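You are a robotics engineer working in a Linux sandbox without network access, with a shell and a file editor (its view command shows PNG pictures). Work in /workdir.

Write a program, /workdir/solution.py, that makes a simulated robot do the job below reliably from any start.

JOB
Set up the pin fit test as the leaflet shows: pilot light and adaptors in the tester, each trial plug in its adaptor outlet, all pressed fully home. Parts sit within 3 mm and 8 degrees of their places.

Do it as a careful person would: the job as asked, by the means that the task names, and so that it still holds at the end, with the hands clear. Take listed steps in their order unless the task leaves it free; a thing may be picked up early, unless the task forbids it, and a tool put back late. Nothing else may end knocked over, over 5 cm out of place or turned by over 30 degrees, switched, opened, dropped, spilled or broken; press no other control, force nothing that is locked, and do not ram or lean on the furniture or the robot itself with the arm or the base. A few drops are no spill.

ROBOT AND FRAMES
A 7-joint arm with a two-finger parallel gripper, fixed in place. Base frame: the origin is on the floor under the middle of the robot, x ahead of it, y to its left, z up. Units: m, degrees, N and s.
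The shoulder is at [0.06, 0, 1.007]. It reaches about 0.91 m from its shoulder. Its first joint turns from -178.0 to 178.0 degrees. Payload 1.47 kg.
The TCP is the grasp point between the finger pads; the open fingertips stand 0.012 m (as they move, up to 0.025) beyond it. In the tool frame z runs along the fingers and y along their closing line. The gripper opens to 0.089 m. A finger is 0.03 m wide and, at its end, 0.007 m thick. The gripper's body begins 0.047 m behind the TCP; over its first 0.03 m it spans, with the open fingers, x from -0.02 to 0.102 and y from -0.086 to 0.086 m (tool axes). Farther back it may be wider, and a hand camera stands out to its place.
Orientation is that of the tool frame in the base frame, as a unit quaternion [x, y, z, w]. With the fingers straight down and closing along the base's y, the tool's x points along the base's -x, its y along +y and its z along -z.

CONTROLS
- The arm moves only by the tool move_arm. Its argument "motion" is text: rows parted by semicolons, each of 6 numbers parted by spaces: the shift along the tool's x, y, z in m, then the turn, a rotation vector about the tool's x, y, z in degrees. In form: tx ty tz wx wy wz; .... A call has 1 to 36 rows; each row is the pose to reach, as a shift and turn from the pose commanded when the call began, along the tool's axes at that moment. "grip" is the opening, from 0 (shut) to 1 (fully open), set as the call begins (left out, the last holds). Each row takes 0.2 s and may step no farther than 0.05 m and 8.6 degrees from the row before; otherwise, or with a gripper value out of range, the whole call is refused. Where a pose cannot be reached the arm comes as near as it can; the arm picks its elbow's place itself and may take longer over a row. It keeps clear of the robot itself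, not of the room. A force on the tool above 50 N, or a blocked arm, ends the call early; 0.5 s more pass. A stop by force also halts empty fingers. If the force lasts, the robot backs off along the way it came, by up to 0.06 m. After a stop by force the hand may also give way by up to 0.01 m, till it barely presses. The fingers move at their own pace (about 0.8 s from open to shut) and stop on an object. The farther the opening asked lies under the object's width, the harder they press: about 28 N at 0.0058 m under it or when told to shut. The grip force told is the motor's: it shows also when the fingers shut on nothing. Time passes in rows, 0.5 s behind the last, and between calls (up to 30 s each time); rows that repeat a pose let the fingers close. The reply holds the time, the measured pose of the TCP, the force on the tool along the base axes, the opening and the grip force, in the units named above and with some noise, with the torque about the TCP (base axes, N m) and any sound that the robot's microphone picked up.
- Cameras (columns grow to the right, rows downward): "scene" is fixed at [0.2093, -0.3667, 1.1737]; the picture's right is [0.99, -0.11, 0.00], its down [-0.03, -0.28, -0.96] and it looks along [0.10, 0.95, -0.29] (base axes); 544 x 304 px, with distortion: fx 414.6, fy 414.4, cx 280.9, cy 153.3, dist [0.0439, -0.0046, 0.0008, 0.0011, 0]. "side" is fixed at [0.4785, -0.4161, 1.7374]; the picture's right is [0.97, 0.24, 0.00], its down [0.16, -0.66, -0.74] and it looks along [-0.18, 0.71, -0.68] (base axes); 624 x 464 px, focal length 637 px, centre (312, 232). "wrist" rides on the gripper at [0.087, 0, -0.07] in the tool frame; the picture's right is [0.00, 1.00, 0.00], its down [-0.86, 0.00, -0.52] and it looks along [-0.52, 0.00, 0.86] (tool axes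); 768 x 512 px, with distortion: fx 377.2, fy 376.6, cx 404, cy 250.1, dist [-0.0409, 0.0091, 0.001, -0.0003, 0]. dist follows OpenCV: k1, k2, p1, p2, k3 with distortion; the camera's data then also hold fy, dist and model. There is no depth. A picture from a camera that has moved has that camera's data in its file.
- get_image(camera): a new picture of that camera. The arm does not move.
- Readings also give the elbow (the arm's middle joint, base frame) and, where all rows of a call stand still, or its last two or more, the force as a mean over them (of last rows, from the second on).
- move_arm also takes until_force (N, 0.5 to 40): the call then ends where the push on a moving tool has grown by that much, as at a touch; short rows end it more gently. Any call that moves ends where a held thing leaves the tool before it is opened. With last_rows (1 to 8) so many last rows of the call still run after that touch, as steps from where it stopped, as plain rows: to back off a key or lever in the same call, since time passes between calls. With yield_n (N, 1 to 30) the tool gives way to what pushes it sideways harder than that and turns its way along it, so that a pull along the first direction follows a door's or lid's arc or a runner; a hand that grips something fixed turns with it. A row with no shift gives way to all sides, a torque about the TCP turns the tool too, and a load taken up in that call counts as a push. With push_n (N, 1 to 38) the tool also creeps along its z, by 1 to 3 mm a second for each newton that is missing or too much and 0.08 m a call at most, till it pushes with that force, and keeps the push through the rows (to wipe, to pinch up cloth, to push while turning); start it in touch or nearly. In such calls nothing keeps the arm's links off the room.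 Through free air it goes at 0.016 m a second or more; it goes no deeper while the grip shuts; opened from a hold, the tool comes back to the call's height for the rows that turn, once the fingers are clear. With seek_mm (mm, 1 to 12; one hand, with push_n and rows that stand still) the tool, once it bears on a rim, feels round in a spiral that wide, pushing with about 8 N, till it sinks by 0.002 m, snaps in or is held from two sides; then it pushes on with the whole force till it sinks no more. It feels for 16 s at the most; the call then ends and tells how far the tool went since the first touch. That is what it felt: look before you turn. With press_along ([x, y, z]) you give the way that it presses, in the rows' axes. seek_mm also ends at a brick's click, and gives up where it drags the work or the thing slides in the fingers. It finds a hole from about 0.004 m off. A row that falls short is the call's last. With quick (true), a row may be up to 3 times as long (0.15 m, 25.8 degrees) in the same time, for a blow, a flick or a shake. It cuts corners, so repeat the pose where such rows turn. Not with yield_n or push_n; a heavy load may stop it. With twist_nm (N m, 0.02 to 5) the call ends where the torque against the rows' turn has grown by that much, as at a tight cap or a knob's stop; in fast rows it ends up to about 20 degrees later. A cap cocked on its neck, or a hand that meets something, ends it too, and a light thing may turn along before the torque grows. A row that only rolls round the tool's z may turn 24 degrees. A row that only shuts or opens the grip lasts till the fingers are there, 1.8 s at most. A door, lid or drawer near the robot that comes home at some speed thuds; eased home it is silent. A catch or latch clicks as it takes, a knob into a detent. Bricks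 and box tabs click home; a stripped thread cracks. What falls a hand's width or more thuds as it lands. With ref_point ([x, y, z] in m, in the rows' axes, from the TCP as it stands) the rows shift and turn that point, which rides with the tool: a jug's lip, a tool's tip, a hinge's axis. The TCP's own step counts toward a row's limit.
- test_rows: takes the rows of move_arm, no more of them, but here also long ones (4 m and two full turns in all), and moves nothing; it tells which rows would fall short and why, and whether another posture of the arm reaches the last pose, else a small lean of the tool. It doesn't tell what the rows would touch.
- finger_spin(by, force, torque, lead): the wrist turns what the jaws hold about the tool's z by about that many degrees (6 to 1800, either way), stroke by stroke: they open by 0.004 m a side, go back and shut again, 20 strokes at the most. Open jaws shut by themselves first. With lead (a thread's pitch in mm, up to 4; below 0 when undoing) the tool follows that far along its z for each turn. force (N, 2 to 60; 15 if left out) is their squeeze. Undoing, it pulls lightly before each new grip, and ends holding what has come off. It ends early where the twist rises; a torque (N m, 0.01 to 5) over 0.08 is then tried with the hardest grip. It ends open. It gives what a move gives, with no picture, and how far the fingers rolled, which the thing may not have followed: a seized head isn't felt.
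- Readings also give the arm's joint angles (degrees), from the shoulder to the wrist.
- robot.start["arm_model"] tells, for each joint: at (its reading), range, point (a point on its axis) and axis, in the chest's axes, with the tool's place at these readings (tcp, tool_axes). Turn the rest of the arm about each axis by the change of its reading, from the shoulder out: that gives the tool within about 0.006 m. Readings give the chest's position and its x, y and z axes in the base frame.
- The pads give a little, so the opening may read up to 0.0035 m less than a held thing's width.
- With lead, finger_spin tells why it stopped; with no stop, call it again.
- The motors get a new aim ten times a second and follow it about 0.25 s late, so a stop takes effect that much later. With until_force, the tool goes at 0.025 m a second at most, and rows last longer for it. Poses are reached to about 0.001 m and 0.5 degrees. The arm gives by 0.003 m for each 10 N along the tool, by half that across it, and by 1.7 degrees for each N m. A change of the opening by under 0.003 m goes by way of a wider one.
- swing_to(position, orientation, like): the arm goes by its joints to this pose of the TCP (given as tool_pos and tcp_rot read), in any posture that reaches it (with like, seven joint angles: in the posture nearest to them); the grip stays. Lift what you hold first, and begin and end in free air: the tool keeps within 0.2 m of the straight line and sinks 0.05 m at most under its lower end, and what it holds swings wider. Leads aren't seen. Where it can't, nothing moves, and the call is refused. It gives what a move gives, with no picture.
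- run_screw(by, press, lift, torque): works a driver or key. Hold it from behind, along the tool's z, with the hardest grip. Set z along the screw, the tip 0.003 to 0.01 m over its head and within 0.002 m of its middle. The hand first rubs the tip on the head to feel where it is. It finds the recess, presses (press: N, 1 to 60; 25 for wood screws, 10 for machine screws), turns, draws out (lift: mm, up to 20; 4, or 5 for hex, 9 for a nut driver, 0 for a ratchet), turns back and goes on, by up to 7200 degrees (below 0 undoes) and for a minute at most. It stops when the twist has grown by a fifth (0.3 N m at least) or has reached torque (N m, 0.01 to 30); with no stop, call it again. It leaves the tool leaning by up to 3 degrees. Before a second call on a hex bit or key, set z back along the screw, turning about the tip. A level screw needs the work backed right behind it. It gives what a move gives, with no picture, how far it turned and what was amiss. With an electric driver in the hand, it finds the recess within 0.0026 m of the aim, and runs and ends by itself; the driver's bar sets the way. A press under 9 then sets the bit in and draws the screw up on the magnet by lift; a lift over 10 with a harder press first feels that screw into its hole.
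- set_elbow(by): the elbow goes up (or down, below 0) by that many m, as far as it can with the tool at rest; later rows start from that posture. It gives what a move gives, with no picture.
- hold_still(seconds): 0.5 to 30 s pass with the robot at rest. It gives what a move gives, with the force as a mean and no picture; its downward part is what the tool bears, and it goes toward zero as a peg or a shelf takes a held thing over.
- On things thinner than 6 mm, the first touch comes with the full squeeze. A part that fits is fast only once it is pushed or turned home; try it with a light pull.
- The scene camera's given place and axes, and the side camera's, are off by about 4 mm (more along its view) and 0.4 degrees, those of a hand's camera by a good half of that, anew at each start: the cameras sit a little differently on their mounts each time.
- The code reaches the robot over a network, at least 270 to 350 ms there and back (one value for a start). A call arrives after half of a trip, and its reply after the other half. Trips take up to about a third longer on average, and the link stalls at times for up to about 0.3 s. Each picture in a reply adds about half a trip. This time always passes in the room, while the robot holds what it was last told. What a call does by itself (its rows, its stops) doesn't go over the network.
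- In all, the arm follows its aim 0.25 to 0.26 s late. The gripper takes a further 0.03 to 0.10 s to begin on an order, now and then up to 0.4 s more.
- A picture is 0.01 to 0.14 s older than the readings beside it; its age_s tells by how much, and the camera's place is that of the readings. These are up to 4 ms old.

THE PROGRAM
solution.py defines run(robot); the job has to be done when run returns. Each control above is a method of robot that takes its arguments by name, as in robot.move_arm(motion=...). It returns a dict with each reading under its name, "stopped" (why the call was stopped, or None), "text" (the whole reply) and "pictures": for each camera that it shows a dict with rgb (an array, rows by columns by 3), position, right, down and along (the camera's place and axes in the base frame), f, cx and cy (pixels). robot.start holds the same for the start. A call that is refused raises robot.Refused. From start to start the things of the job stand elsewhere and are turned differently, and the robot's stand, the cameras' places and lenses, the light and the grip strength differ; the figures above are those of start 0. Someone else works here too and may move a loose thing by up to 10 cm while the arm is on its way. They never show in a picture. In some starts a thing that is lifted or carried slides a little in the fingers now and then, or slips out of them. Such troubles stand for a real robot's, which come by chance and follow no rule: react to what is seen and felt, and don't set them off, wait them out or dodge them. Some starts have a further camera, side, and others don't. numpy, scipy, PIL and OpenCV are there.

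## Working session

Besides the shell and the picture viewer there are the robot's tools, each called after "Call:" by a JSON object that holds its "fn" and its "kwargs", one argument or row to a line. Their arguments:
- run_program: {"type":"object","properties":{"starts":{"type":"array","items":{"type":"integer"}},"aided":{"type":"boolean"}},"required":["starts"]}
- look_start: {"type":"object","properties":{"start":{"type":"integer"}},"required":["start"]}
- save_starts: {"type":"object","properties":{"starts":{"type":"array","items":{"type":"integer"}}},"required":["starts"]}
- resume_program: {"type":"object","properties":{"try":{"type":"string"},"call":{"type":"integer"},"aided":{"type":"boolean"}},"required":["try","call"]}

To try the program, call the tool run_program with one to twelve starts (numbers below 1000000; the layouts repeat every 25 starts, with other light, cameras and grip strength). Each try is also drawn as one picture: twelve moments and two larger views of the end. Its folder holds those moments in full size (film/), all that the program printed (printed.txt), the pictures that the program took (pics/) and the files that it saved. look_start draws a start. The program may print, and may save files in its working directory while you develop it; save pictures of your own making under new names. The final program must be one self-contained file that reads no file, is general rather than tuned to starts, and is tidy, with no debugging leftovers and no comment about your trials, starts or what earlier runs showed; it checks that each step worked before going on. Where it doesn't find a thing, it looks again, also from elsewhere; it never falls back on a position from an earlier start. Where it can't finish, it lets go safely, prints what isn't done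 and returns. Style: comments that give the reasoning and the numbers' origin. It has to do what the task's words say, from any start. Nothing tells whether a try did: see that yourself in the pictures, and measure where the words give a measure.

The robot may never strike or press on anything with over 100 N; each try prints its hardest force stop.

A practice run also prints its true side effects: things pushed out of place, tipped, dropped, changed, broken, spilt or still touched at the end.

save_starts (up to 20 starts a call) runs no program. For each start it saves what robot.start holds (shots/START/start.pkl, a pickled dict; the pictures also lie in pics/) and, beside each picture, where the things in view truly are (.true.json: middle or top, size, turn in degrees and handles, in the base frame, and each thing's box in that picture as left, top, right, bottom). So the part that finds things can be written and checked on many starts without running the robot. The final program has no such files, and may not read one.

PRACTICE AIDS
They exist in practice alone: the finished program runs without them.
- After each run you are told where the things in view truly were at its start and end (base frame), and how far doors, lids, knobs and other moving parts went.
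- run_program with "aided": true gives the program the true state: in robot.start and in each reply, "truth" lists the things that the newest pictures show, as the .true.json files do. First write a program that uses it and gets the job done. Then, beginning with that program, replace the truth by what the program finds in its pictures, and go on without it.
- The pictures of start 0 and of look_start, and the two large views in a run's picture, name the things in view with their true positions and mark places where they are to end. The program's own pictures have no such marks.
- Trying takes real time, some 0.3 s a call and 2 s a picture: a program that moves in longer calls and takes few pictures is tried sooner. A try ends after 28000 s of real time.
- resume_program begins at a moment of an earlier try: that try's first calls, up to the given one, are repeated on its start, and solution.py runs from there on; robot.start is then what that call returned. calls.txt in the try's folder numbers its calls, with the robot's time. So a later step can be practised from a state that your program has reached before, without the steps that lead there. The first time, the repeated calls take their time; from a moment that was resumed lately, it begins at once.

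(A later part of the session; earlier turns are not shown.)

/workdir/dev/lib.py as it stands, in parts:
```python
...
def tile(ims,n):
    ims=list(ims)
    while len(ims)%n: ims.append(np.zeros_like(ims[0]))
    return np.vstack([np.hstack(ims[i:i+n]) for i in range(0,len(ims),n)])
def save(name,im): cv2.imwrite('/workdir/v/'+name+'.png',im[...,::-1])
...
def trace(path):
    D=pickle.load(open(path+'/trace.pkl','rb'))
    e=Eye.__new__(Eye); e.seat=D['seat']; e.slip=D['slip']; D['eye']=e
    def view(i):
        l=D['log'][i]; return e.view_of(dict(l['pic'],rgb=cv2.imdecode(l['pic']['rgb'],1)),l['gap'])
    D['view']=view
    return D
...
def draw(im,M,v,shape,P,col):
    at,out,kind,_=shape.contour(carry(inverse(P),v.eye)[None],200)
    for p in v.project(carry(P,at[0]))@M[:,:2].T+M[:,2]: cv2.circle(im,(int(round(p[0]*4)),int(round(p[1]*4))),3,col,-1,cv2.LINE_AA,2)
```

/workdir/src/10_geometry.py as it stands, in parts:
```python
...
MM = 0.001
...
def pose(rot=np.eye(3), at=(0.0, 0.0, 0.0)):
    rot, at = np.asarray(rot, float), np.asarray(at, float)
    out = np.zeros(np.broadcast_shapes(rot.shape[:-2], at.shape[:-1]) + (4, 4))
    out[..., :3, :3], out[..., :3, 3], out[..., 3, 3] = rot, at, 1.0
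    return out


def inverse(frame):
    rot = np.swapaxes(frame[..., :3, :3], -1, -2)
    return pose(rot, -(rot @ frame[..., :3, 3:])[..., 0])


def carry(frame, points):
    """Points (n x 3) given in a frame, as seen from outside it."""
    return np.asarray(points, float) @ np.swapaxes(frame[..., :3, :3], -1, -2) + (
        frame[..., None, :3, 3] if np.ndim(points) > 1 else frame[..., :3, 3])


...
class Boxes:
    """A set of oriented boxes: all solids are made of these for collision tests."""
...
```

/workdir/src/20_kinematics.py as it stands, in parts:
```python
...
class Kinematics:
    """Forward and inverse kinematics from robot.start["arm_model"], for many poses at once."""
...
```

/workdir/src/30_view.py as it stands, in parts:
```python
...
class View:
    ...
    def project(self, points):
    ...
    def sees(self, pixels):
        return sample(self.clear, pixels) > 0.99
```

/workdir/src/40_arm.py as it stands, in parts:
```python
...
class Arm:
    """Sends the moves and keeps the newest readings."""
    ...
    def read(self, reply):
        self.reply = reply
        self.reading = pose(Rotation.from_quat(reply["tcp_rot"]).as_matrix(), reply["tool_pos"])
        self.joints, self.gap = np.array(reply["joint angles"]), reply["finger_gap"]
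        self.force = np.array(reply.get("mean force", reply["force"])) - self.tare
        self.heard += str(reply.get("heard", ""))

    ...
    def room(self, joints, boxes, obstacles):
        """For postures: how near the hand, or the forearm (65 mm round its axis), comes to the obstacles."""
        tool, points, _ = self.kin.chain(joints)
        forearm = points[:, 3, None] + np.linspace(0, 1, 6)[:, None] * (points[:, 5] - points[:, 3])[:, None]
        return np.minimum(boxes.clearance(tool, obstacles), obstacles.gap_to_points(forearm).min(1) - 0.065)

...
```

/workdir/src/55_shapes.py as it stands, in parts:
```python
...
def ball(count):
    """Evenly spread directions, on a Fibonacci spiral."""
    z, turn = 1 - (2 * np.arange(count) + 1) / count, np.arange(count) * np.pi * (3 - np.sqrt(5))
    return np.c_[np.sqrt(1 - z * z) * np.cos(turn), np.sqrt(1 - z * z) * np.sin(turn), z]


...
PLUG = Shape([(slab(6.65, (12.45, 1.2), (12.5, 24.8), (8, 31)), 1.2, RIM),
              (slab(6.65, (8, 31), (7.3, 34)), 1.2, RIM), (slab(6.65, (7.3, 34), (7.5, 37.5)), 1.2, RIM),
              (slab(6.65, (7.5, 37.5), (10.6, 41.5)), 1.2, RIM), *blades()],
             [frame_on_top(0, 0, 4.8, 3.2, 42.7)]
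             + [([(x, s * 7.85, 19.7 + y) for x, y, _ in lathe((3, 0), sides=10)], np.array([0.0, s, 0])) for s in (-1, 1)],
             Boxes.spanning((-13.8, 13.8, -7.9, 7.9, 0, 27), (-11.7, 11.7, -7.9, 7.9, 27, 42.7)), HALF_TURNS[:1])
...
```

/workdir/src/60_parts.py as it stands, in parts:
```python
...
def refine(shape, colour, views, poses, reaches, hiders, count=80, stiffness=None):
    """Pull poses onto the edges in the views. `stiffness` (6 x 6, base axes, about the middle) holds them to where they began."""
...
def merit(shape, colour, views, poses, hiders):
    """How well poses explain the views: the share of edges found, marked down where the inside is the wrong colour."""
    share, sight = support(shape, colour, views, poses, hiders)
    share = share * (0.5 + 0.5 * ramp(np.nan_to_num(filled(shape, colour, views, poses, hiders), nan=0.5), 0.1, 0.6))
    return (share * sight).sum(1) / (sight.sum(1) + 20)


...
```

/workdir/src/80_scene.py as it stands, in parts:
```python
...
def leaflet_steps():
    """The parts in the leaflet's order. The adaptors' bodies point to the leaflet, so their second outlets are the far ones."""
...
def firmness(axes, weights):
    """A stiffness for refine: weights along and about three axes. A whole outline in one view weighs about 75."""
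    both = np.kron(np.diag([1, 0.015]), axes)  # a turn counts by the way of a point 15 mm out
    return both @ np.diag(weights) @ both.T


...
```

View /workdir/runs/013_start7/film.png

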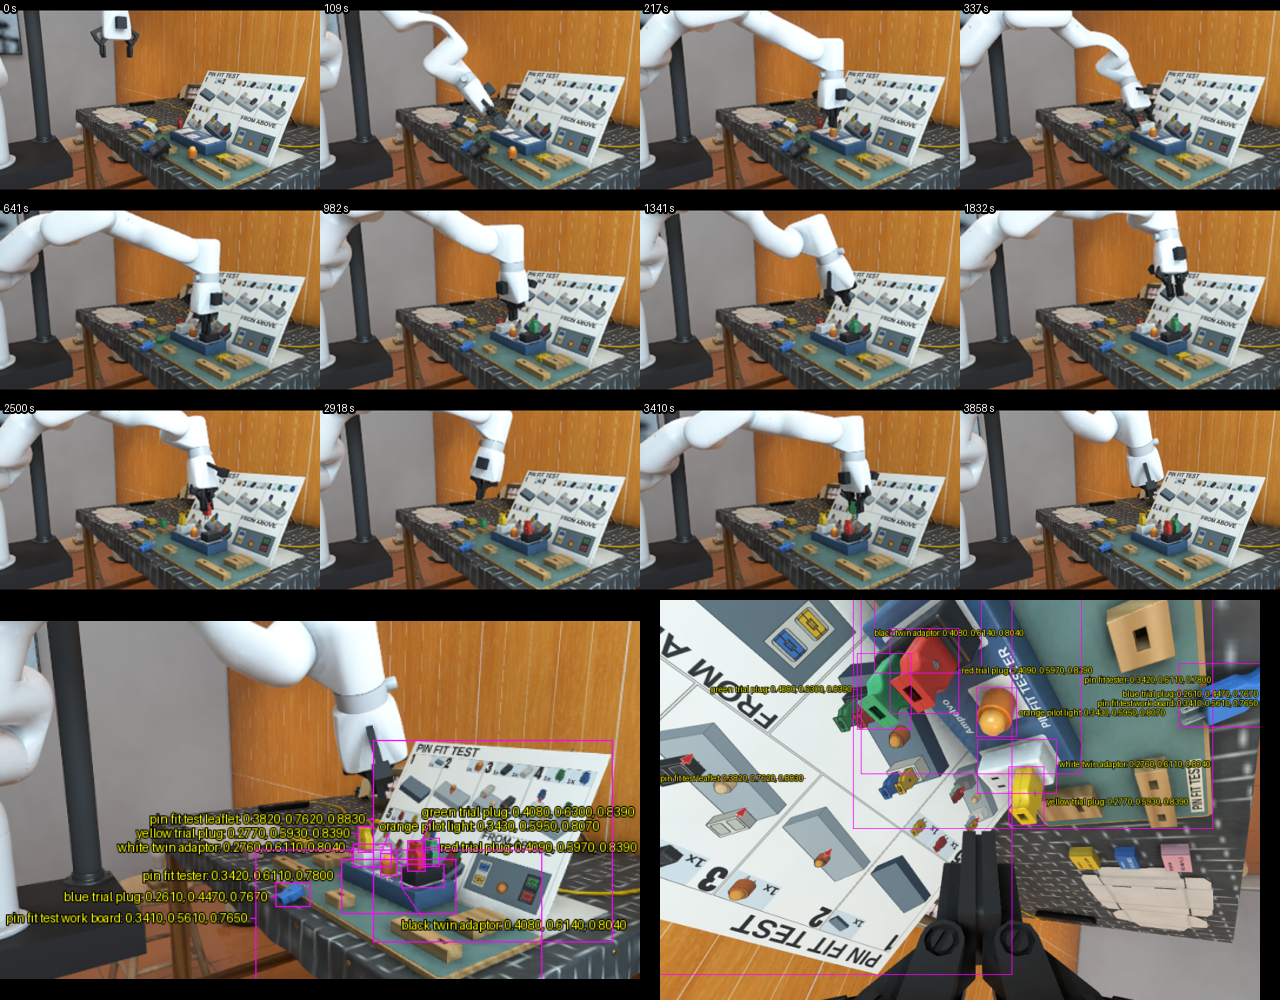

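```bash
cd /workdir && cat src/60_parts*
```

```text
# ---------------------------------------------------------------- finding the parts

def ramp(value, zero, one):
    return np.clip((value - zero) / (one - zero), 0, 1)


def likeness(rgb, colour):
    """How well each pixel's colour suits a part, from 0 to 1."""
    hue, saturation, value = np.moveaxis(cv2.cvtColor(np.maximum(rgb, 1e-3).astype(np.float32), cv2.COLOR_RGB2HSV), -1, 0)
    if colour == "white":
        return ramp(saturation, 0.42, 0.25) * ramp(value, 60, 120) * np.maximum(ramp(saturation, 0.24, 0.14), ramp(np.abs(hue - 165), 35, 55))
    if colour == "black":
        return ramp(value, 150, 70) * ramp(saturation * value, 38, 22) * np.maximum(ramp(saturation, 0.2, 0.12), ramp(np.abs(hue - 155), 30, 50))
    middle, width, least = HUES[colour]
    return ramp(np.abs((hue - middle + 180) % 360 - 180), width + 8, width) * ramp(saturation, least - 0.15, least + 0.05) * ramp(value, 10, 25)


HUES = {"red": (0, 9, 0.5), "orange": (28, 9, 0.65), "yellow": (49, 7, 0.62), "green": (139, 13, 0.43), "blue": (216, 10, 0.55)}


def edge_tensor(rgb, blur=1.0):
    """Gradient products (xx, xy, yy) summed over the colours. The root evens out light and dark places."""
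    image = cv2.GaussianBlur(16 * np.sqrt(np.maximum(rgb, 0) + 4), (0, 0), blur)
    dx, dy = cv2.Sobel(image, -1, 1, 0, ksize=1) / 2, cv2.Sobel(image, -1, 0, 1, ksize=1) / 2
    return np.stack([(dx * dx).mean(-1), (dx * dy).mean(-1), (dy * dy).mean(-1)], -1)


def edge_strength(tensor, normal):
    """The gradient across an edge of this normal, less that along it."""
    x, y = normal[..., 0], normal[..., 1]
    crossing = tensor[..., 0] * x * x + 2 * tensor[..., 1] * x * y + tensor[..., 2] * y * y
    return np.sqrt(np.maximum(crossing - 3 * (tensor[..., 0] + tensor[..., 2] - crossing), 0))


def evidence(view, colour):
    """A view's edge tensor and likeness to a colour, as one four-channel image."""
    if "edges" not in view.maps:
        view.maps["edges"] = edge_tensor(view.rgb)
    if colour not in view.maps:
        view.maps[colour] = likeness(cv2.GaussianBlur(view.rgb, (0, 0), 0.7), colour)
    return np.dstack([view.maps["edges"], view.maps[colour]])


# Where a part's middle can be: over the table, whose edges run 35 mm outside the board's front and right side.
SPACE = np.stack(np.meshgrid(np.arange(-410, 310, 4), np.arange(-198, 150, 4), np.arange(TABLE_Z + 7, 34, 4), indexing="ij"), -1) * MM
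HEADROOM = (GROUND + LEAFLET + PACKS).gap_to_points(SPACE)
OPEN_SPACE = HEADROOM > 6 * MM
CLOTH = Boxes.spanning(*[(*patch, TABLE_Z - 1, TABLE_Z) for patch in (
    (-1500, -260, -192, 900), (-260, 295, -192, -155), (260, 295, -155, 900), (-260, 260, 55, 900))])
BACKDROPS = {"black": CLOTH, "white": LEAFLET + TESTER, "yellow": PACKS, "blue": PACKS}


def votes(view, shape, colour, kit):
    """For each cell of OPEN_SPACE that the view sees: how much of a ball there, as thick as the part, has its colour."""
    if "cells" not in view.maps:
        points = carry(kit, SPACE[OPEN_SPACE])
        pixels = view.project(points).astype(np.float32)
        seen = view.sees(pixels)
        seen[seen] = ~(TESTER + LEAFLET).at(kit).hide(view.eye, points[seen])
        view.maps["cells"] = pixels[seen], (view.focal[0] / ((points[seen] - view.eye) @ view.frame[:3, 2])).astype(np.float32), seen
    pixels, scale, seen = view.maps["cells"]
    # A colour tells less where the scene behind the cell has it too.
    eye = carry(inverse(kit), view.eye).astype(np.float32)
    usual = BACKDROPS.get(colour, Boxes()).hide(eye, eye + 2 * (SPACE[OPEN_SPACE][seen].astype(np.float32) - eye))
    like = evidence(view, colour)[..., 3]
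    if colour == "black":
        # The cloth is nearly as dark, but has light dashes all over; the slots' rims are thinner than those.
        grey = cv2.medianBlur(np.clip(view.rgb.mean(-1), 0, 255).astype(np.uint8), 5)
        dashes = ramp(np.log((grey + 10.0) / (cv2.morphologyEx(grey, cv2.MORPH_OPEN, np.ones((11, 11))) + 10.0)), 0.1, 0.3)
        like = like * (1 - cv2.dilate(dashes, np.ones((7, 7))))
    sums, clear = cv2.integral((like * view.clear).astype(np.float32), sdepth=cv2.CV_32F), cv2.integral(view.clear, sdepth=cv2.CV_32F)
    half = (scale * (9 if shape is ADAPTOR else 6) * MM)[:, None]
    corners = [(np.clip(pixels + 0.5 + half * [x, y], 0, view.clear.shape[::-1]), x * y) for x in (-1, 1) for y in (-1, 1)]
    share = sum(sign * sample(sums, at) for at, sign in corners) / np.maximum(sum(sign * sample(clear, at) for at, sign in corners), 1)
    return np.log(0.1 + np.clip(share, 0, 1) ** 2 * np.where(usual, 0.4, 1)) - np.log(0.1), seen


def spot(shape, colour, views, kit, taken, count):
    """The places, outside the boxes `taken`, where most views show the colour: a list of (strength, place)."""
    total, sights = np.zeros((2, OPEN_SPACE.sum()), np.float32)
    for view in views:
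        vote, seen = votes(view, shape, colour, kit)
        total[seen] += vote
        sights += seen
    volume = np.zeros(OPEN_SPACE.shape, np.float32)
    volume[OPEN_SPACE] = total / (sights + 0.7) / np.log(11)
    volume = ndimage.gaussian_filter(volume * (HEADROOM > (11 if shape is ADAPTOR else 6) * MM), 1, mode="constant")
    places, strengths = carry(kit, SPACE[volume > 0.15]), volume[volume > 0.15]
    strengths[taken.gap_to_points(places) < 6 * MM] = 0
    found = []
    while len(found) < count and strengths.max(initial=0) > 0:
        # The middle of the strong cells round the strongest is nearer the part's middle than that cell is.
        apart = np.linalg.norm(places - places[strengths.argmax()], axis=1)
        weights = np.maximum(strengths - 0.8 * strengths.max(), 0) * (apart < 0.035)
        found.append((strengths.max(), np.average(places, 0, weights)))
        strengths[(apart < 0.015) | (np.linalg.norm(places - found[-1][1], axis=1) < 0.03)] = 0
    return found


def facing_frame(centre, eye):
    z = unit(eye - centre)
    x = unit(np.cross(UP + [1e-3, 0, 0], z))
    return pose(np.c_[x, np.cross(z, x), z], centre)


def all_turns(shape):
    """Orientations some 13 degrees apart; those that look alike are there once."""
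    if shape is PILOT:
        rolls, ups = [0.0], ball(300)
    else:
        rolls, ups = np.arange(0, 180, 13.85), ball(260)
        ups = ups[ups[:, 2] > -0.1] if shape is ADAPTOR else ups
    frames = np.array([facing_frame(np.zeros(3), up)[:3, :3] for up in ups])
    return (frames[:, None] @ about("z", np.array(rolls))).reshape(-1, 3, 3)


def search(shape, colour, views, centre, reach=0.015, keep=16):
    """Try every orientation and place near a centre against the views' edges and colours: the best poses."""
    cell, fine, sectors = 3 * MM, 5, 8
    turns, half = all_turns(shape), int(np.ceil(1.3 * reach / cell))
    size = half + 19  # a part reaches 19 cells from its middle at the most
    axis = (np.arange((2 * size + 1) * fine) - size * fine - fine // 2) * cell / fine
    steps = np.arange(-int(reach / cell), int(reach / cell) + 1) * cell
    shifts = np.stack(np.meshgrid(steps, steps, steps), -1).reshape(-1, 3)
    shifts = shifts[np.linalg.norm(shifts, axis=1) < 1.25 * reach]
    total = np.zeros((len(turns), len(shifts)), np.float32)
    for view in views:
        frame, span = facing_frame(centre, view.eye), np.linalg.norm(view.eye - centre)
        rgb, seen = plane_picture(view, frame, axis, axis)
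        tensor, like = edge_tensor(rgb, 1.2), likeness(rgb, colour)
        seen = cv2.erode(seen.astype(np.uint8), np.ones((7, 7)))
        layers = []
        for angle in np.arange(sectors) * np.pi / sectors:
            strength = edge_strength(tensor, np.array([np.cos(angle), np.sin(angle)], np.float32))
            layers.append(cv2.dilate(strength / (strength + 3), np.ones((5, 5))) - 0.35)
        layers += [1.5 * (like - 0.7), 0.6 * (0.5 - like)]  # for points inside the outline, and just outside it
        layers = np.array([(cv2.blur(layer * seen, (fine, fine)) * 40)[fine // 2::fine, fine // 2::fine] for layer in layers]).astype(np.int8)
        windows = np.lib.stride_tricks.sliding_window_view(layers, (2 * half + 1,) * 2, (1, 2))
        local = frame[:3, :3].T @ turns
        points, out, kind, _ = (table[(local[:, 2] @ Shape.SIDES.T).argmax(1)] for table in shape.sketches)
        normal = out @ np.swapaxes(local, 1, 2)
        sector = np.round(np.arctan2(normal[..., 1], normal[..., 0]) * sectors / np.pi).astype(int) % sectors
        core = np.broadcast_to(shape.core[:16], (len(turns), 16, 3))
        rim = np.argsort(kind != RIM, 1, kind="stable")[:, :20:2, None]
        points = np.concatenate([points, core, np.take_along_axis(points + 4 * MM * out, rim, 1)], 1)
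        layer = np.concatenate([sector, np.full(core.shape[:2], sectors), np.full(rim.shape[:2], sectors + 1)], 1)
        points = (points - shape.middle) @ np.swapaxes(local, 1, 2)
        at = np.clip(np.round(points[..., :2] / (1 - points[..., 2:] / span) / cell).astype(int), -19, 19) + 19
        response = np.zeros((len(turns),) + windows.shape[-2:], np.int16)
        for k in range(layer.shape[1]):
            response += windows[layer[:, k], at[:, k, 1], at[:, k, 0]]
        moved = np.clip(np.round(shifts @ frame[:3, :2] / cell).astype(int), -half, half) + half
        total += response[:, moved[:, 1], moved[:, 0]]
    best, score = total.argmax(1), total.max(1)
    poses = pose(turns, centre + shifts[best]) @ pose(at=-shape.middle)
    chosen = []
    while len(chosen) < keep:
        chosen.append(score.argmax())
        score[unlike(shape, poses, poses[chosen[-1]]) < 7 * MM] = -np.inf
    return poses[chosen]


def unlike(shape, poses, other):
    """How far apart poses are, as the way that the body's farthest point would go."""
    probes = shape.middle + (np.array([[0, 0, 0.025], [0, 0, -0.025]]) if shape is PILOT else 0.025 * np.r_[np.eye(3), -np.eye(3)])
    twins = other @ pose(at=shape.middle) @ pose(HALF_TURNS[:4 if shape is ADAPTOR else 2]) @ pose(at=-shape.middle)
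    return np.linalg.norm(carry(poses, probes)[..., None, :, :] - carry(twins, probes), axis=-1).max(-1).min(-1)


TRUST = np.array([1.0, 0.25, 0.5, 1.0])  # by kind: folds are rounded and shine, blades mirror what is round them


def match_edges(shape, colour, view, poses, reach, hiders, count=80, kinds=(RIM, CREASE, PIN, MARK)):
    """Look across each edge of the posed shape, up to `reach`, for the edge in the picture.

    Returns points, outward directions, kinds, weights (0 where unseen), offsets to the edges found, and their clarity."""
    at, out, kind, length = shape.contour(carry(inverse(poses), view.eye), count, kinds)
    at, out = carry(poses, at), out @ np.swapaxes(poses[:, :3, :3], 1, 2)
    pixels = view.project(at)
    step = view.project(at + MM * out) - pixels
    places = np.linspace(-1.15, 1.15, 17) * reach
    profile = sample(evidence(view, colour), pixels[..., None, :] + (places / MM)[:, None] * step[..., None, :])
    strength = edge_strength(profile, unit(step)[..., None, :])
    # The outline has the part's colour 1 mm inside it.
    inside = profile[..., np.maximum(np.arange(17) - max(1, round(MM / (places[1] - places[0]))), 0), 3]
    clarity = strength / (strength + 3) * np.where((kind == RIM)[..., None], 0.35 + 0.65 * inside, 1)
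    crest = (strength >= np.roll(strength, 1, -1)) & (strength >= np.roll(strength, -1, -1))
    k = (clarity * crest * (1 - 0.4 * (places / reach) ** 2))[..., 1:-1].argmax(-1)[..., None] + 1
    offset = peak(np.take_along_axis(strength, k + np.arange(-1, 2), -1), places[7:10])[0] + places[k[..., 0]]
    seen = view.sees(pixels + step) & view.sees(pixels - step) & ~hiders.hide(view.eye, at)
    weight = seen * length[:, None] / MM * np.linalg.norm(step, axis=-1) * TRUST[kind]  # in pixels of edge
    return at, out, kind, weight, offset, np.take_along_axis(clarity * crest, k, -1)[..., 0]


def refine(shape, colour, views, poses, reaches, hiders, count=80, stiffness=None):
    """Pull poses onto the edges in the views. `stiffness` (6 x 6, base axes, about the middle) holds them to where they began."""
    gone = np.zeros((len(poses), 6))
    hold = np.diag([1, 1, 1, 4e-4, 4e-4, 4e-4]) * 2.0
    for reach in reaches:
        middle = carry(poses, shape.middle)
        found = [match_edges(shape, colour, view, poses, reach * MM, hiders, count) for view in views]
        at, out, _, weight, offset, clarity = (np.concatenate(column, 1) for column in zip(*found))
        slope = np.concatenate([out, np.cross(at - middle[:, None], out)], -1)
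        step = np.zeros_like(gone)
        for scale in (0.8, 0.5, 0.3):
            miss = offset - (slope @ step[..., None])[..., 0]
            pull = np.swapaxes(slope * (weight * clarity ** 2 / (1 + (miss / (scale * reach * MM)) ** 2) ** 2)[..., None], 1, 2)
            prior = np.zeros((6, 6)) if stiffness is None else stiffness
            step = np.linalg.solve(pull @ slope + hold + prior, pull @ offset[..., None] - prior @ gone[..., None])[..., 0]
        gone += step
        poses = pose(spin(step[:, 3:]), middle + step[:, :3]) @ shifted(poses, -middle)
    return poses


def support(shape, colour, views, poses, hiders, kinds=(RIM, CREASE, PIN, MARK), count=120):
    """For each pose and view: the share of its edges that are found in place, and how many pixels of edge are in sight."""
    shares, sights = [], []
    for view in views:
        _, _, _, weight, offset, clarity = match_edges(shape, colour, view, poses, 1.6 * MM, hiders, count, kinds)
        sights.append(weight.sum(1))
        shares.append((weight * clarity * np.exp(-0.5 * (offset / (0.6 * MM)) ** 2)).sum(1) / np.maximum(sights[-1], 1e-9))
    return np.array(shares).T, np.array(sights).T


def filled(shape, colour, views, poses, hiders):
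    """For each pose and view: how well the body's inside has the part's colour (nan where it is out of sight)."""
    points, out = carry(poses, shape.core), []
    for view in views:
        pixels = view.project(points)
        seen = view.sees(pixels) & ~hiders.hide(view.eye, points)
        like = sample(evidence(view, colour), pixels)[..., 3]
        out.append(np.where(seen.sum(1) > 5, (like * seen).sum(1) / np.maximum(seen.sum(1), 1), np.nan))
    return np.array(out).T


def sunk(shape, poses, kit):
    """How deep the posed parts reach into board, rests, tester or table; below 0 they hover by that much."""
    points = carry(inverse(kit) @ poses, shape.skin[::2])
    return np.where(HOLES.gap_to_points(points) < 0, 0, -GROUND.gap_to_points(points)).max(-1)


def pick_twin(shape, colour, views, guess, kit, hiders):
    """Of the poses in which the body looks the same, the one whose blades and slots are seen and have room.

    Also returns its lead over the best one that differs, in pixels of edge."""
    poses = guess @ shape.twins
    share, sight = support(shape, colour, views, poses, hiders, (PIN, MARK), 60)
    # A fifth of any outline finds an edge by chance.
    score = ((share - 0.2) * sight).sum(1) - 8 * np.maximum(sunk(shape, poses, kit) / MM - 2, 0)
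    best = score.argmax()
    rivals = score[np.abs(turn_between(poses, poses[best]) - (90 if shape is PILOT else 180)) < 70]
    return poses[best], score[best] - rivals.max(initial=-np.inf)


def best_views(views, place, hiders, count):
    """The views that show a place best: near, clear of fingers, and from different sides."""
    ring = place + 0.02 * ball(14)
    worth = np.array([np.mean(view.sees(view.project(ring)) & ~hiders.hide(view.eye, ring)) ** 2
                      / max(np.linalg.norm(view.eye - place), 0.15) for view in views])
    sides, chosen = np.array([view.eye - place for view in views]), []
    while len(chosen) < count and worth.max(initial=0) > 0.5:
        chosen.append(views[worth.argmax()])
        worth = worth * ramp(angle_between(sides, sides[worth.argmax()]), 0, 40)
    return chosen


def merit(shape, colour, views, poses, hiders):
    """How well poses explain the views: the share of edges found, marked down where the inside is the wrong colour."""
    share, sight = support(shape, colour, views, poses, hiders)
    share = share * (0.5 + 0.5 * ramp(np.nan_to_num(filled(shape, colour, views, poses, hiders), nan=0.5), 0.1, 0.6))
    return (share * sight).sum(1) / (sight.sum(1) + 20)


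def fit_near(shape, colour, views, place, kit, hiders):
    """The pose near a place that suits the views best, and its merit."""
    views = best_views(views, place, hiders, 4)
    if len(views) < 2:
        return 0.0, None
    poses = search(shape, colour, views, place, 0.021 if shape is ADAPTOR else 0.015)
    poses = refine(shape, colour, views, poses, (4, 4, 3, 2), hiders, 50)
    poses = poses[np.argsort(-merit(shape, colour, views, poses, hiders))[:3]]
    poses = np.array([pick_twin(shape, colour, views, guess, kit, hiders)[0] for guess in poses])
    poses = refine(shape, colour, views, poses, (2, 1.5), hiders)
    score = merit(shape, colour, views, poses, hiders) * ramp(sunk(shape, poses, kit), 12 * MM, 3 * MM)
    return score.max(), poses[score.argmax()]
```

```bash
cd /workdir && cat src/50_tester* src/55_shapes*
```

```text
# ---------------------------------------------------------------- finding the tester

def plane_picture(view, frame, xs, ys):
    """The view as it falls on the xy plane of a frame, and where that is seen."""
    grid = np.stack([*np.meshgrid(xs, ys), np.zeros((len(ys), len(xs)))], -1)
    pixels = view.project(grid @ frame[:3, :3].T + frame[:3, 3])
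    return sample(view.rgb, pixels), view.sees(pixels)


def spot_tester(view):
    """Match the tester's top (white plates on blue) at a table's height, at every turn: (score, rough frame)."""
    cell, height = 5 * MM, 0.8
    xs, ys = np.arange(-0.9, 1.0, cell), np.arange(-1.0, 1.0, cell)
    rgb, seen = plane_picture(view, pose(at=(0, 0, height)), xs, ys)
    red, green, blue = np.moveaxis(rgb, -1, 0)
    level = rgb.sum(-1) + 30
    is_blue = np.clip(((blue - red) / level - 0.06) / 0.08, 0, 1) * np.clip((blue - green) / level / 0.04, 0, 1) * seen
    is_white = np.clip(1.5 - np.ptp(rgb, axis=-1) / level / 0.08, 0, 1) * np.clip(level / 150 - 1, 0, 1) * seen
    image = (is_blue - is_white).astype(np.float32)
    # Only the few places where much blue and white lie together are tried.
    lure = cv2.blur(is_blue, (25, 25)) * np.sqrt(np.abs(cv2.blur(is_white, (13, 13))))
    padded, span = np.pad(image, 40), np.arange(-23, 24) * cell / MM
    best = (0.0, None)
    for _ in range(4):
        row, column = np.unravel_index(lure.argmax(), lure.shape)
        lure[max(row - 14, 0):row + 15, max(column - 14, 0):column + 15] = 0
        # The tester faces the robot, give or take a quarter turn.
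        facing = np.degrees(np.arctan2(ys[row], xs[column])) - 90
        for yaw in facing + np.arange(-85, 86, 5):
            turned = np.stack(np.meshgrid(span, span), -1) @ about("z", yaw)[:2, :2]
            x, y = turned[..., 0], turned[..., 1]
            plates = np.any([(x > x0) & (x < x1) & (y > y0) & (y < y1) for x0, x1, y0, y1 in PLATES], 0)
            body = (np.abs(x) < 100) & (np.abs(y) < 48) & ~plates
            pattern = (body / body.sum() - plates / plates.sum()).astype(np.float32) / 2
            score = cv2.matchTemplate(padded[row:row + 81, column:column + 81], pattern, cv2.TM_CCORR)
            down, right = np.unravel_index(score.argmax(), score.shape)
            if score[down, right] > best[0]:
                place = (xs[column] + (right - 17) * cell, ys[row] + (down - 17) * cell, height)
                best = (float(score[down, right]), pose(about("z", yaw), place))
    return best


def outline(rectangles, z, spacing, corner):
    """Points along rectangles (mm), clear of their round corners, and the outward direction at each."""
    points, outward = [], []
    for x0, x1, y0, y1 in rectangles:
        for x in np.linspace(x0 + corner, x1 - corner, max(1, round((x1 - x0) / spacing))):
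            points += [(x, y0, z), (x, y1, z)]
            outward += [(0, -1, 0), (0, 1, 0)]
        for y in np.linspace(y0 + corner, y1 - corner, max(1, round((y1 - y0) / spacing))):
            points += [(x0, y, z), (x1, y, z)]
            outward += [(-1, 0, 0), (1, 0, 0)]
    return np.array(points) * MM, np.array(outward, float)


def across(view, points, tangents, outward):
    """Pixels of points on an edge, and the edge's outward normal in the picture."""
    pixels = view.project(points)
    along = unit(view.project(points + 1e-4 * tangents) - pixels)
    normal = np.stack([-along[..., 1], along[..., 0]], -1)
    side = np.sum((view.project(points + 1e-4 * outward) - pixels) * normal, -1, keepdims=True)
    return pixels, np.where(side < 0, -normal, normal)


def peak(strength, places):
    """Place and height of each row's highest value, between the samples by a parabola."""
    k = strength[..., 1:-1].argmax(-1)[..., None] + 1
    a, b, c = (np.take_along_axis(strength, k + i, -1)[..., 0] for i in (-1, 0, 1))
    shift = np.clip(0.5 * (a - c) / np.minimum(a - 2 * b + c, -1e-9), -1, 1)
    return places[k[..., 0]] + shift * (places[1] - places[0]), b


PLATE_EDGES = outline(PLATES, 0, 4, 5)


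def plate_edges(view, kit, reach, hiders):
    """Where the plates' edges are found in a view: (which were, their pixels, their normals)."""
    points, outward = carry(kit, PLATE_EDGES[0]), PLATE_EDGES[1] @ kit[:3, :3].T
    pixels, normal = across(view, points, np.cross(outward, UP), outward)
    places = np.arange(-reach - 1, reach + 1.1, 0.5)
    profile = sample(view.rgb, pixels[:, None] + places[:, None] * normal[:, None])[..., 0]
    offset, fall = peak(-2 * ndimage.gaussian_filter1d(profile, 1.5, order=1), places)
    found = pixels + offset[:, None] * normal
    inside, outside = sample(view.rgb, found - 2.5 * normal), sample(view.rgb, found + 2.5 * normal)
    good = ((fall > 10) & (outside[:, 2] > 1.1 * outside[:, 0]) & (inside[:, 0] > 0.7 * inside[:, 2])
            & view.sees(found - 4 * normal) & view.sees(found + 4 * normal) & ~hiders.hide(view.eye, points))
    return good, found, normal


def fit_tester(views, kit, slip, reaches=(14, 8, 4, 2, 2), free_camera=True, hiders=Boxes()):
    """Fit the kit's frame, and with it the camera's seat on the hand, to the plates' edges.

    Returns both and the count of edge points that fit within a pixel."""
    # Priors: the kit stands level; the camera is off by some 3 mm and 0.3 degrees.
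    stiff = np.r_[1, 1, 1, 1e4, 1e4, 1, [100 if free_camera else 1e6] * 3, [60 if free_camera else 1e6] * 3]
    start, state, fitting = slip, np.zeros(12), 0

    def misses(state, marks):
        frame, out = nudged(kit, state[:6]), []
        for view, (good, found, normal) in zip(views, marks):
            view.mount(nudged(start, state[6:]))
            out.append(np.sum((view.project(carry(frame, PLATE_EDGES[0])) - found) * normal, 1)[good])
        return np.concatenate(out)

    for reach in reaches:
        for view in views:
            view.mount(nudged(start, state[6:]))
        marks = [plate_edges(view, nudged(kit, state[:6]), reach, hiders) for view in views]
        for _ in range(3):
            miss = misses(state, marks)
            slope = np.stack([(misses(state + 1e-5 * step, marks) - miss) / 1e-5 for step in np.eye(12)], 1)
            weight = 1 / (1 + (miss / (0.2 * reach)) ** 2)
            state = state - np.linalg.solve(slope.T @ (weight[:, None] * slope) + np.diag(stiff ** 2),
                                            slope.T @ (weight * miss) + stiff ** 2 * state)
        fitting = int(np.sum(np.abs(misses(state, marks)) < 1))
    return nudged(kit, state[:6]), nudged(start, state[6:]), fitting


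# ---------------------------------------------------------------- the parts' shapes, in mm
# A part's frame: origin between the blades on the face that seats, x from blade to blade, z up.

BLADE = 15.6  # length; a blade is 6.3 wide and 1.5 thick, as on any flat two-pin plug
RIM, CREASE, PIN, MARK = range(4)  # kinds of edge: the body's outline, a fold, a blade's outline, a slot or hole


def ball(count):
    """Evenly spread directions, on a Fibonacci spiral."""
    z, turn = 1 - (2 * np.arange(count) + 1) / count, np.arange(count) * np.pi * (3 - np.sqrt(5))
    return np.c_[np.sqrt(1 - z * z) * np.cos(turn), np.sqrt(1 - z * z) * np.sin(turn), z]


def slab(half_y, *levels):
    """Corners of a piece that is symmetric in x and y, from (half width, height) pairs."""
    return [(sx * x, sy * half_y, z) for x, z in levels for sx in (-1, 1) for sy in (-1, 1)]


def lathe(*levels, sides=24):
    return [(r * np.cos(a), r * np.sin(a), z) for r, z in levels for a in np.arange(sides) * 2 * np.pi / sides]


def blades():
    side = [(3.15, 0), (3.15, 1.6 - BLADE), (1.9, -BLADE)]
    return [([(at + dx, s * y, z) for y, z in side for s in (-1, 1) for dx in (-0.75, 0.75)], 0, PIN)
            for at in (-PIN_HALF_SPAN, PIN_HALF_SPAN)]


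def frame_on_top(x, y, half_x, half_y, z):
    return [(x - half_x, y - half_y, z), (x + half_x, y - half_y, z), (x + half_x, y + half_y, z), (x - half_x, y + half_y, z)], UP


class Shape:
    """A part as convex pieces with rounded edges, and the edges that it shows from any side.

    pieces: (corners of the core, radius that rounds it, kind); marks: (closed outline, its face's normal);
    body: boxes round all but the blades; twins: turns about the body's middle that leave it looking much the same."""

    SPACING = 1.5 * MM
    SIDES = ball(600)  # 8 degrees apart

    def __init__(self, pieces, marks, body, twins):
        self.body = body
        self.solid = body + Boxes.spanning((-7.1, 7.1, -3.2, 3.2, -BLADE, 0))
        hulls = [ConvexHull(np.array(corners) * MM) for corners, _, _ in pieces]
        self.planes = [np.unique(hull.equations.round(6), axis=0) - [0, 0, 0, radius * MM]
                       for hull, (_, radius, _) in zip(hulls, pieces)]
        rows = []
        for index, (hull, (_, radius, kind)) in enumerate(zip(hulls, pieces)):
            for i, k in np.argwhere(hull.neighbors > np.arange(hull.nsimplex)[:, None]):
                normals = hull.equations[[i, hull.neighbors[i, k]], :3]
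                if angle_between(*normals) > 2:
                    rows += self.along(*hull.points[np.delete(hull.simplices[i], k)], *normals, radius * MM, kind, index)
        for corners, normal in marks:
            corners = np.array(corners) * MM
            for a, b in zip(corners, np.roll(corners, 1, 0)):
                rows += self.along(a, b, normal, normal, 0, MARK, -1)
        self.edges = [np.array(column) for column in zip(*rows)]
        # Edges where two pieces join are no edges of the part.
        points, radius, owner = self.edges[0], self.edges[5], self.edges[7]
        joint = np.any([(self.depth(planes, points) + radius < 0.05 * MM) & (owner != i) & (owner >= 0)
                        for i, planes in enumerate(self.planes)], 0)
        self.edges = [column[~joint] for column in self.edges]
        corners = body.corners()
        self.middle, self.top = (corners.min(0) + corners.max(0)) / 2, corners[:, 2].max()
        self.twins = pose(at=self.middle) @ pose(twins) @ pose(at=-self.middle)
        # Points well inside the body: from any side they fall on its colour.
        cloud = np.random.default_rng(0).uniform(corners.min(0), corners.max(0), (600, 3))
        self.core = cloud[np.min([self.depth(planes, cloud) for planes in self.planes], 0) < -2 * MM][:24]
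        self.skin = self.edges[0] + self.edges[5][:, None] * unit(self.edges[2] + self.edges[3])

    def sketches(self):
        """The contour from each of SIDES, at a usual viewing distance."""
        batches = [self.contour(self.middle + 0.22 * sides, 40) for sides in np.split(self.SIDES, 20)]
        return [np.concatenate(column) for column in zip(*batches)]

    def along(self, a, b, first, second, radius, kind, owner):
        length = np.linalg.norm(b - a)
        count = int(np.ceil(length / self.SPACING))
        return [(a + (b - a) * (i + 0.5) / count, unit(b - a), first, second, length / count, radius, kind, owner)
                for i in range(count)]

    @staticmethod
    def depth(planes, points):
        return (points @ planes[:, :3].T + planes[:, 3]).max(-1)

    def contour(self, eyes, count, kinds=(RIM, CREASE, PIN, MARK)):
        """For each eye (in the part's frame), points spread over the edges it sees.

        Returns the points, their outward directions across the line of sight, their kinds, and the length each stands for."""
        points, tangent, first, second, length, radius, kind, owner = self.edges
        facing = [eyes @ normal.T - np.sum(points * normal, 1) for normal in (first, second)]
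        outline = (facing[0] > 0) != (facing[1] > 0)
        # A fold or mark counts when its faces are turned 12 degrees (0.2) or more to the eye.
        fold = (np.minimum(*facing) > 0.2 * np.linalg.norm(eyes - self.middle, axis=1)[:, None]) & (
            (kind == MARK) | (kind == RIM) & (np.sum(first * second, 1) < 0.5))
        e, n = np.nonzero(outline | fold)
        sort = np.where(fold[e, n] & (kind[n] == RIM), CREASE, kind[n])
        ray = unit(eyes[e] - points[n])
        out = np.cross(tangent[n], ray)
        weight = length[n] * np.linalg.norm(out, axis=1) * np.isin(sort, kinds)
        bisector = unit(first[n] + second[n])
        out = unit(out) * np.where(np.sum(out * bisector, 1) < 0, -1, 1)[:, None]
        at = points[n] + radius[n, None] * np.where((sort == CREASE)[:, None], bisector, out)
        # Lines of sight are tested 0.3 mm outside the outline, as they would else graze the next piece.
        start = at + 0.3 * MM * (out + ray)
        for index, planes in enumerate(self.planes):
            i = np.nonzero((weight > 0) & (owner[n] != index) & (sort != MARK))[0]
            height, rate = planes[:, :3] @ start[i].T + planes[:, 3:], planes[:, :3] @ ray[i].T
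            meet = -height / np.where(rate == 0, 1e-9, rate)
            weight[i[np.where(rate < 0, meet, 0).max(0) < np.where(rate < 0, 1, meet).min(0)]] = 0
        total = np.bincount(e, weight, len(eyes))
        wanted = (np.cumsum(total) - total)[:, None] + total[:, None] * (np.arange(count) + 0.5) / count
        pick = np.minimum(np.searchsorted(np.cumsum(weight), wanted), len(e) - 1)
        return at[pick], out[pick], sort[pick], total / count


HALF_TURNS = np.array([np.eye(3), about("z", 180), about("x", 180), about("y", 180)])

# Sizes were measured in rectified pictures of the parts; a core is the size less its rounding.
PLUG = Shape([(slab(6.65, (12.45, 1.2), (12.5, 24.8), (8, 31)), 1.2, RIM),
              (slab(6.65, (8, 31), (7.3, 34)), 1.2, RIM), (slab(6.65, (7.3, 34), (7.5, 37.5)), 1.2, RIM),
              (slab(6.65, (7.5, 37.5), (10.6, 41.5)), 1.2, RIM), *blades()],
             [frame_on_top(0, 0, 4.8, 3.2, 42.7)]
             + [([(x, s * 7.85, 19.7 + y) for x, y, _ in lathe((3, 0), sides=10)], np.array([0.0, s, 0])) for s in (-1, 1)],
             Boxes.spanning((-13.8, 13.8, -7.9, 7.9, 0, 27), (-11.7, 11.7, -7.9, 7.9, 27, 42.7)), HALF_TURNS[:1])
ADAPTOR_TOP, ADAPTOR_PITCH = 26.6, 34
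ADAPTOR = Shape([([(x, y + 17, z) for x, y, z in slab(30.1, (15.15, 2.8), (15.15, ADAPTOR_TOP - 2.8))], 2.8, RIM), *blades()],
                [frame_on_top(x, y, 1.5, 4.1, ADAPTOR_TOP) for x in (-PIN_HALF_SPAN, PIN_HALF_SPAN) for y in (0, ADAPTOR_PITCH)],
                Boxes.spanning((-18, 18, -16, 50, 0, ADAPTOR_TOP)), HALF_TURNS)
PILOT = Shape([(lathe((13, 0.9), (13, 20.9)), 0.9, RIM),
               (lathe((10.1, 21.8), (10.1, 23.8), (9.3, 27.6), (7.2, 31), (3.8, 33.1), (0.5, 33.7), sides=16), 0, RIM), *blades()],
              [], Boxes.spanning((-14, 14, -6, 6, 0, 21.8), (-6, 6, -14, 14, 0, 21.8), (-11, 11, -11, 11, 0, 21.8), (-8, 8, -8, 8, 21.8, 33.7)),
              about("z", np.arange(0, 180, 4)))
```

```bash
cd /workdir && export OMP_NUM_THREADS=1 OPENBLAS_NUM_THREADS=1 && cat > dev/t24.py <<'E'
exec(open('/workdir/dev/lib.py').read())
for run,name in (('013_start7','blue plug'),('013_start4','blue plug')):
    D=trace('/workdir/runs/'+run); L=D['log']; ims=[]
    n=0
    for i,l in enumerate(L):
        if l['tag']=='fit' and l['name']==name and n<6:
            n+=1
            pics=[j for j in range(i) if L[j]['tag']=='pic'][-2:]
            print(run,i,round(l['score'],2),None if l['place'] is None else (carry(inverse(D['kit'])@l['place'],PLUG.middle)/MM).round(),L[pics[-1]]['time'])
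            for j in pics:
                v=D['view'](j)
                im=np.clip(v.rgb,0,255).astype(np.uint8).copy()
                if l['place'] is not None: draw(im,np.array([[1,0,0],[0,1,0.]]),v,PLUG,l['place'],(255,0,255))
                ims.append(cv2.resize(im,(384,256),interpolation=cv2.INTER_AREA))
    save('b'+run,tile(ims,4))
E
python dev/t24.py
```

```text
013_start7 39 0.51 [ -80. -162.  -32.] 56.2
013_start7 480 0.0 None 663.7
013_start7 490 0.0 None 676.5
013_start7 524 0.0 None 724.1
013_start7 558 0.0 None 777.2
013_start7 566 0.19 [ -81. -155.  -27.] 795.5
013_start4 39 0.46 [-237.  -78.    1.] 54.4
013_start4 434 0.56 [-237.  -78.    1.] 614.3
013_start4 475 0.0 None 667.8
013_start4 511 0.0 None 716.5
013_start4 547 0.0 None 772.0
013_start4 556 0.19 [-261. -121.   -0.] 788.8
```

```bash
cd /workdir && export OMP_NUM_THREADS=1 OPENBLAS_NUM_THREADS=1 && nproc && free -g | head -2 && ls -la --time-style=full-iso runs/013_start*/trace.pkl runs/013_start0/ | head -20; sed -n 1,12p runs/013_start0/calls.txt | cut -c1-200; cat > dev/t25.py <<'E'
exec(open('/workdir/dev/lib.py').read())
D=trace('/workdir/runs/013_start0'); L=[l for l in D['log'] if l['tag']=='call']
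t=np.array([l['time'] for l in L]); dt=np.diff(t,prepend=0)
kind=np.array(['swing' if 'like' in l['args'] else 'rows' for l in L])
for k in ('swing','rows'):
    d=dt[kind==k]; print(k,len(d),d.sum().round(),np.percentile(d,[10,50,90,99]).round(2), 'over3',d[d>3].sum().round(),(d>3).sum())
print(sum(l['tag']=='pic' for l in D['log']))
E
python dev/t25.py
```

```text
1
               total        used        free      shared  buff/cache   available
Mem:               3           0           3           0           0           3
-rw-r--r-- 1 agent agent 10160481 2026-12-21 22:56:44.914748901 +0000 runs/013_start0/trace.pkl
-rw-r--r-- 1 agent agent 18830757 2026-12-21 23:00:16.918759820 +0000 runs/013_start2/trace.pkl
-rw-r--r-- 1 agent agent 20496789 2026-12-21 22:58:46.610755169 +0000 runs/013_start4/trace.pkl
-rw-r--r-- 1 agent agent 41804110 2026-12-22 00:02:40.510952639 +0000 runs/013_start7/trace.pkl

runs/013_start0/:
total 11704
drwxr-xr-x  4 agent agent     4096 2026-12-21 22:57:37.638751616 +0000 .
drwxr-xr-x 28 agent agent     4096 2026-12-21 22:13:55.746616572 +0000 ..
-rw-r--r--  1 agent agent    21823 1970-01-01 00:00:00.000000000 +0000 calls.txt
drwxr-xr-x  2 agent agent     4096 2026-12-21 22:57:37.050751586 +0000 film
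-rw-r--r--  1 agent agent  1655738 1970-01-01 00:00:00.000000000 +0000 film.png
-rw-r--r--  1 agent agent     4735 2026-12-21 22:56:44.806476363 +0000 notes.txt
drwxr-xr-x  2 agent agent     4096 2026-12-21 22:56:43.926271385 +0000 pics
-rw-r--r--  1 agent agent       17 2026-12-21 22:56:44.806476363 +0000 printed.txt
-rw-r--r--  1 agent agent   108299 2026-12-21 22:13:55.627276928 +0000 solution.py
-rw-r--r--  1 agent agent 10160481 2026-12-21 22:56:44.914748901 +0000 trace.pkl
1 1.0 s move_arm
2 4.0 s swing_to
3 5.1 s move_arm
4 5.5 s get_image
5 7.5 s swing_to
6 8.7 s move_arm
7 9.2 s get_image
8 12.8 s swing_to
9 13.9 s move_arm
10 14.3 s get_image
11 16.5 s swing_to
12 17.5 s move_arm
swing 584 837.0 [1.1 1.2 2.1 3.7] over3 89.0 18
rows 387 703.0 [1.16 1.7  1.8  9.54] over3 89.0 9
55
```

```bash
cd /workdir && export OMP_NUM_THREADS=1 OPENBLAS_NUM_THREADS=1 && cat > dev/t26.py <<'E'
exec(open('/workdir/dev/lib.py').read())
kin=None
for run in ('013_start0','013_start2'):
    D=trace('/workdir/runs/'+run); L=D['log']
    class R: start=dict(D['start'],pictures={})
    arm=Arm.__new__(Arm); arm.kin=Kinematics(D['start'])
    seen=set()
    for i,l in enumerate(L):
        if l['tag']=='noway':
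            key=tuple(l['q'].round(-1))+tuple(l['goal'].round(-1))
            if key in seen or len(seen)>40: continue
            seen.add(key)
            arm.joints=l['q']; hb=Boxes(*l['hand']); ob=Boxes(*l['obstacles'])
            ends=arm.room(np.array([l['q'],l['goal']]),hb,ob)
            if len(seen)<4 or i>700: print(run,i,l['q'].round(),l['goal'].round(),(ends/MM).round(1),[x['why'][:150] for x in L[i-3:i] if x['tag']=='refused'])
E
python dev/t26.py | cut -c1-330 | head -30
```

```text
013_start0 770 [  39.   17.   12.  115.   -7.   41. -156.] [108.  62. -50. 153.  19. -84.  48.] [ 9.4 10. ] []
013_start2 546 [-22.  61.  51. 144. -22. -72. -44.] [ 39.   8.   0. 128. -43.  27. -75.] [26.2 30. ] []
013_start2 547 [-22.  61.  51. 144. -22. -72. -44.] [  42.   11.    0.  123.  -43.   29. -134.] [26.2 30. ] []
013_start2 548 [-22.  61.  51. 144. -22. -72. -44.] [ 38.   6.   0. 131. -45.  26. -44.] [26.2 24.5] []
013_start2 941 [55. 34.  1. 84.  6. 76. 23.] [115.  56. -50. 142.  19. -61.  41.] [11.5 14.7] []
013_start2 951 [  56.   18.    4.  115.  -15.   35. -139.] [115.  56. -50. 142.  19. -62.  41.] [11.6 14.5] []
013_start2 971 [  57.   18.    3.  115.  -14.   35. -139.] [115.  57. -50. 142.  19. -62.  41.] [11.6 14.7] []
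013_start2 981 [55. 35.  1. 84.  6. 76. 24.] [115.  57. -50. 142.  19. -62.  41.] [11.8 14.7] []
013_start2 1167 [ 59.  30.   4.  92. -15.  67. -50.] [115.  56. -50. 142.  18. -62.  42.] [11.5 14.1] []
013_start2 1177 [ 55.  21.  -1. 109.  19.  46. 101.] [115.  56. -50. 142.  18. -62.  42.] [11.9 14.1] []
013_start2 1187 [ 61.  30.   2.  92. -15.  67. -51.] [115.  56. -50. 142.  18. -62.  42.] [12.1 14.1] []
```

```bash
cd /workdir && export OMP_NUM_THREADS=1 OPENBLAS_NUM_THREADS=1 && cat > dev/t27.py <<'E'
exec(open('/workdir/dev/lib.py').read())
D=trace('/workdir/runs/013_start7'); L=D['log']; kit=D['kit']
P=leaflet_steps()
goal={p.name:kit@pose(at=np.array(p.outlet)*MM) for p in P[:3]}
last=-100
for i,l in enumerate(L):
    if l['tag']=='pic' and l['time']>660 and l['time']-last>25:
        v=D['view'](i); out=[]
        for p in P[1:3]:
            g=goal[p.name]; c=carry(g,p.shape.middle)
            ring=c+0.03*ball(14)
            if np.linalg.norm(v.eye-c)<0.27 and v.sees(v.project(ring)).mean()>0.9:
                q=refine(p.shape,p.colour,[v],g[None],(5,4,3,2,1.5),Boxes(),stiffness=firmness(kit[:3,:3],[1,1,3000,3000,3000,3]))
                m=merit(p.shape,p.colour,[v],q,Boxes())[0]
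                d=inverse(g)@q[0]
                if m>0.4: out.append('%s %.1f %.1f %.1f (%.2f)'%(p.colour,d[0,3]/MM,d[1,3]/MM,np.degrees(np.arctan2(d[1,0],d[0,0])),m))
        if out: print(l['time'],out); last=l['time']
E
python dev/t27.py | head -60
```

```text
663.7 ['black -0.0 0.3 0.2 (0.65)']
706.7 ['black 0.1 0.4 0.3 (0.61)']
734.2 ['white 0.4 0.5 0.2 (0.65)']
760.6 ['white -0.3 0.3 0.0 (0.68)']
803.8 ['white -1.0 1.4 -0.4 (0.61)']
833.5 ['white -0.4 2.1 -0.2 (0.64)']
984.4 ['black 0.2 0.2 0.6 (0.47)']
1023.3 ['black 0.0 0.2 0.4 (0.47)']
1072.3 ['black -0.1 0.1 0.3 (0.46)']
1110.3 ['black 0.1 0.9 0.3 (0.50)']
1154.3 ['white -0.5 0.8 -0.1 (0.64)', 'black 0.3 0.9 0.5 (0.50)']
1200.0 ['white -0.4 1.0 -0.2 (0.62)', 'black 0.5 1.1 0.5 (0.51)']
1245.8 ['white -0.2 0.9 0.1 (0.63)', 'black 0.5 1.0 0.3 (0.53)']
1293.4 ['white -0.3 0.7 -0.2 (0.63)', 'black 0.5 1.0 0.5 (0.50)']
1340.8 ['white -0.5 1.2 -0.1 (0.64)', 'black 0.5 1.4 0.3 (0.53)']
1384.9 ['white -0.3 1.2 0.1 (0.63)', 'black 0.4 1.5 0.3 (0.52)']
1432.4 ['white -0.1 1.4 0.1 (0.64)', 'black 0.7 1.6 0.5 (0.50)']
1482.0 ['black 0.4 2.1 0.4 (0.53)']
1591.2 ['black 0.5 1.5 0.4 (0.49)']
1618.2 ['black 0.6 1.3 0.4 (0.50)']
1666.5 ['black 0.3 3.7 0.6 (0.50)']
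1699.0 ['black 0.4 3.0 1.1 (0.49)']
1724.3 ['black 1.2 1.9 0.8 (0.52)']
1775.7 ['black 0.2 5.7 0.3 (0.48)']
1806.5 ['black 0.7 4.2 1.1 (0.47)']
1848.7 ['black 0.3 5.8 0.5 (0.49)']
1893.5 ['black 0.5 4.1 1.0 (0.47)']
1936.4 ['black 0.4 5.5 0.6 (0.49)']
1968.5 ['black 0.9 4.1 1.2 (0.48)']
2007.0 ['black 0.4 5.6 0.6 (0.49)']
2036.6 ['black 0.8 4.3 1.2 (0.48)']
2178.2 ['black -0.3 4.8 1.7 (0.64)']
2215.7 ['white 1.1 -1.8 1.2 (0.45)']
2325.7 ['white 1.8 -2.2 0.8 (0.43)']
2501.1 ['black 1.5 5.3 1.1 (0.60)']
2558.6 ['black 1.6 5.2 1.9 (0.59)']
2713.0 ['white 2.1 1.7 1.2 (0.42)']
2738.3 ['black 2.7 5.1 1.9 (0.47)']
2826.9 ['white 2.3 2.0 1.2 (0.52)']
2852.5 ['white 1.6 2.5 1.2 (0.42)']
2929.7 ['black 2.6 5.1 1.9 (0.46)']
2985.0 ['white 2.3 1.9 1.1 (0.53)']
3010.4 ['white 1.7 2.7 1.1 (0.41)']
3050.0 ['white 1.3 3.6 1.0 (0.40)']
3118.5 ['white 1.8 2.4 1.3 (0.43)']
3233.1 ['white 1.1 2.8 1.2 (0.46)']
3258.8 ['white 2.2 1.9 1.2 (0.49)']
3318.9 ['white 2.5 2.4 1.4 (0.45)']
3351.4 ['white 2.7 2.2 1.5 (0.47)']
3410.1 ['white 2.7 2.5 1.4 (0.48)']
3523.3 ['white 2.8 2.5 1.5 (0.51)']
3574.8 ['white 4.5 3.0 2.2 (0.55)']
3696.6 ['white 2.9 1.5 1.3 (0.48)']
3725.9 ['white 2.5 1.2 0.7 (0.48)']
```

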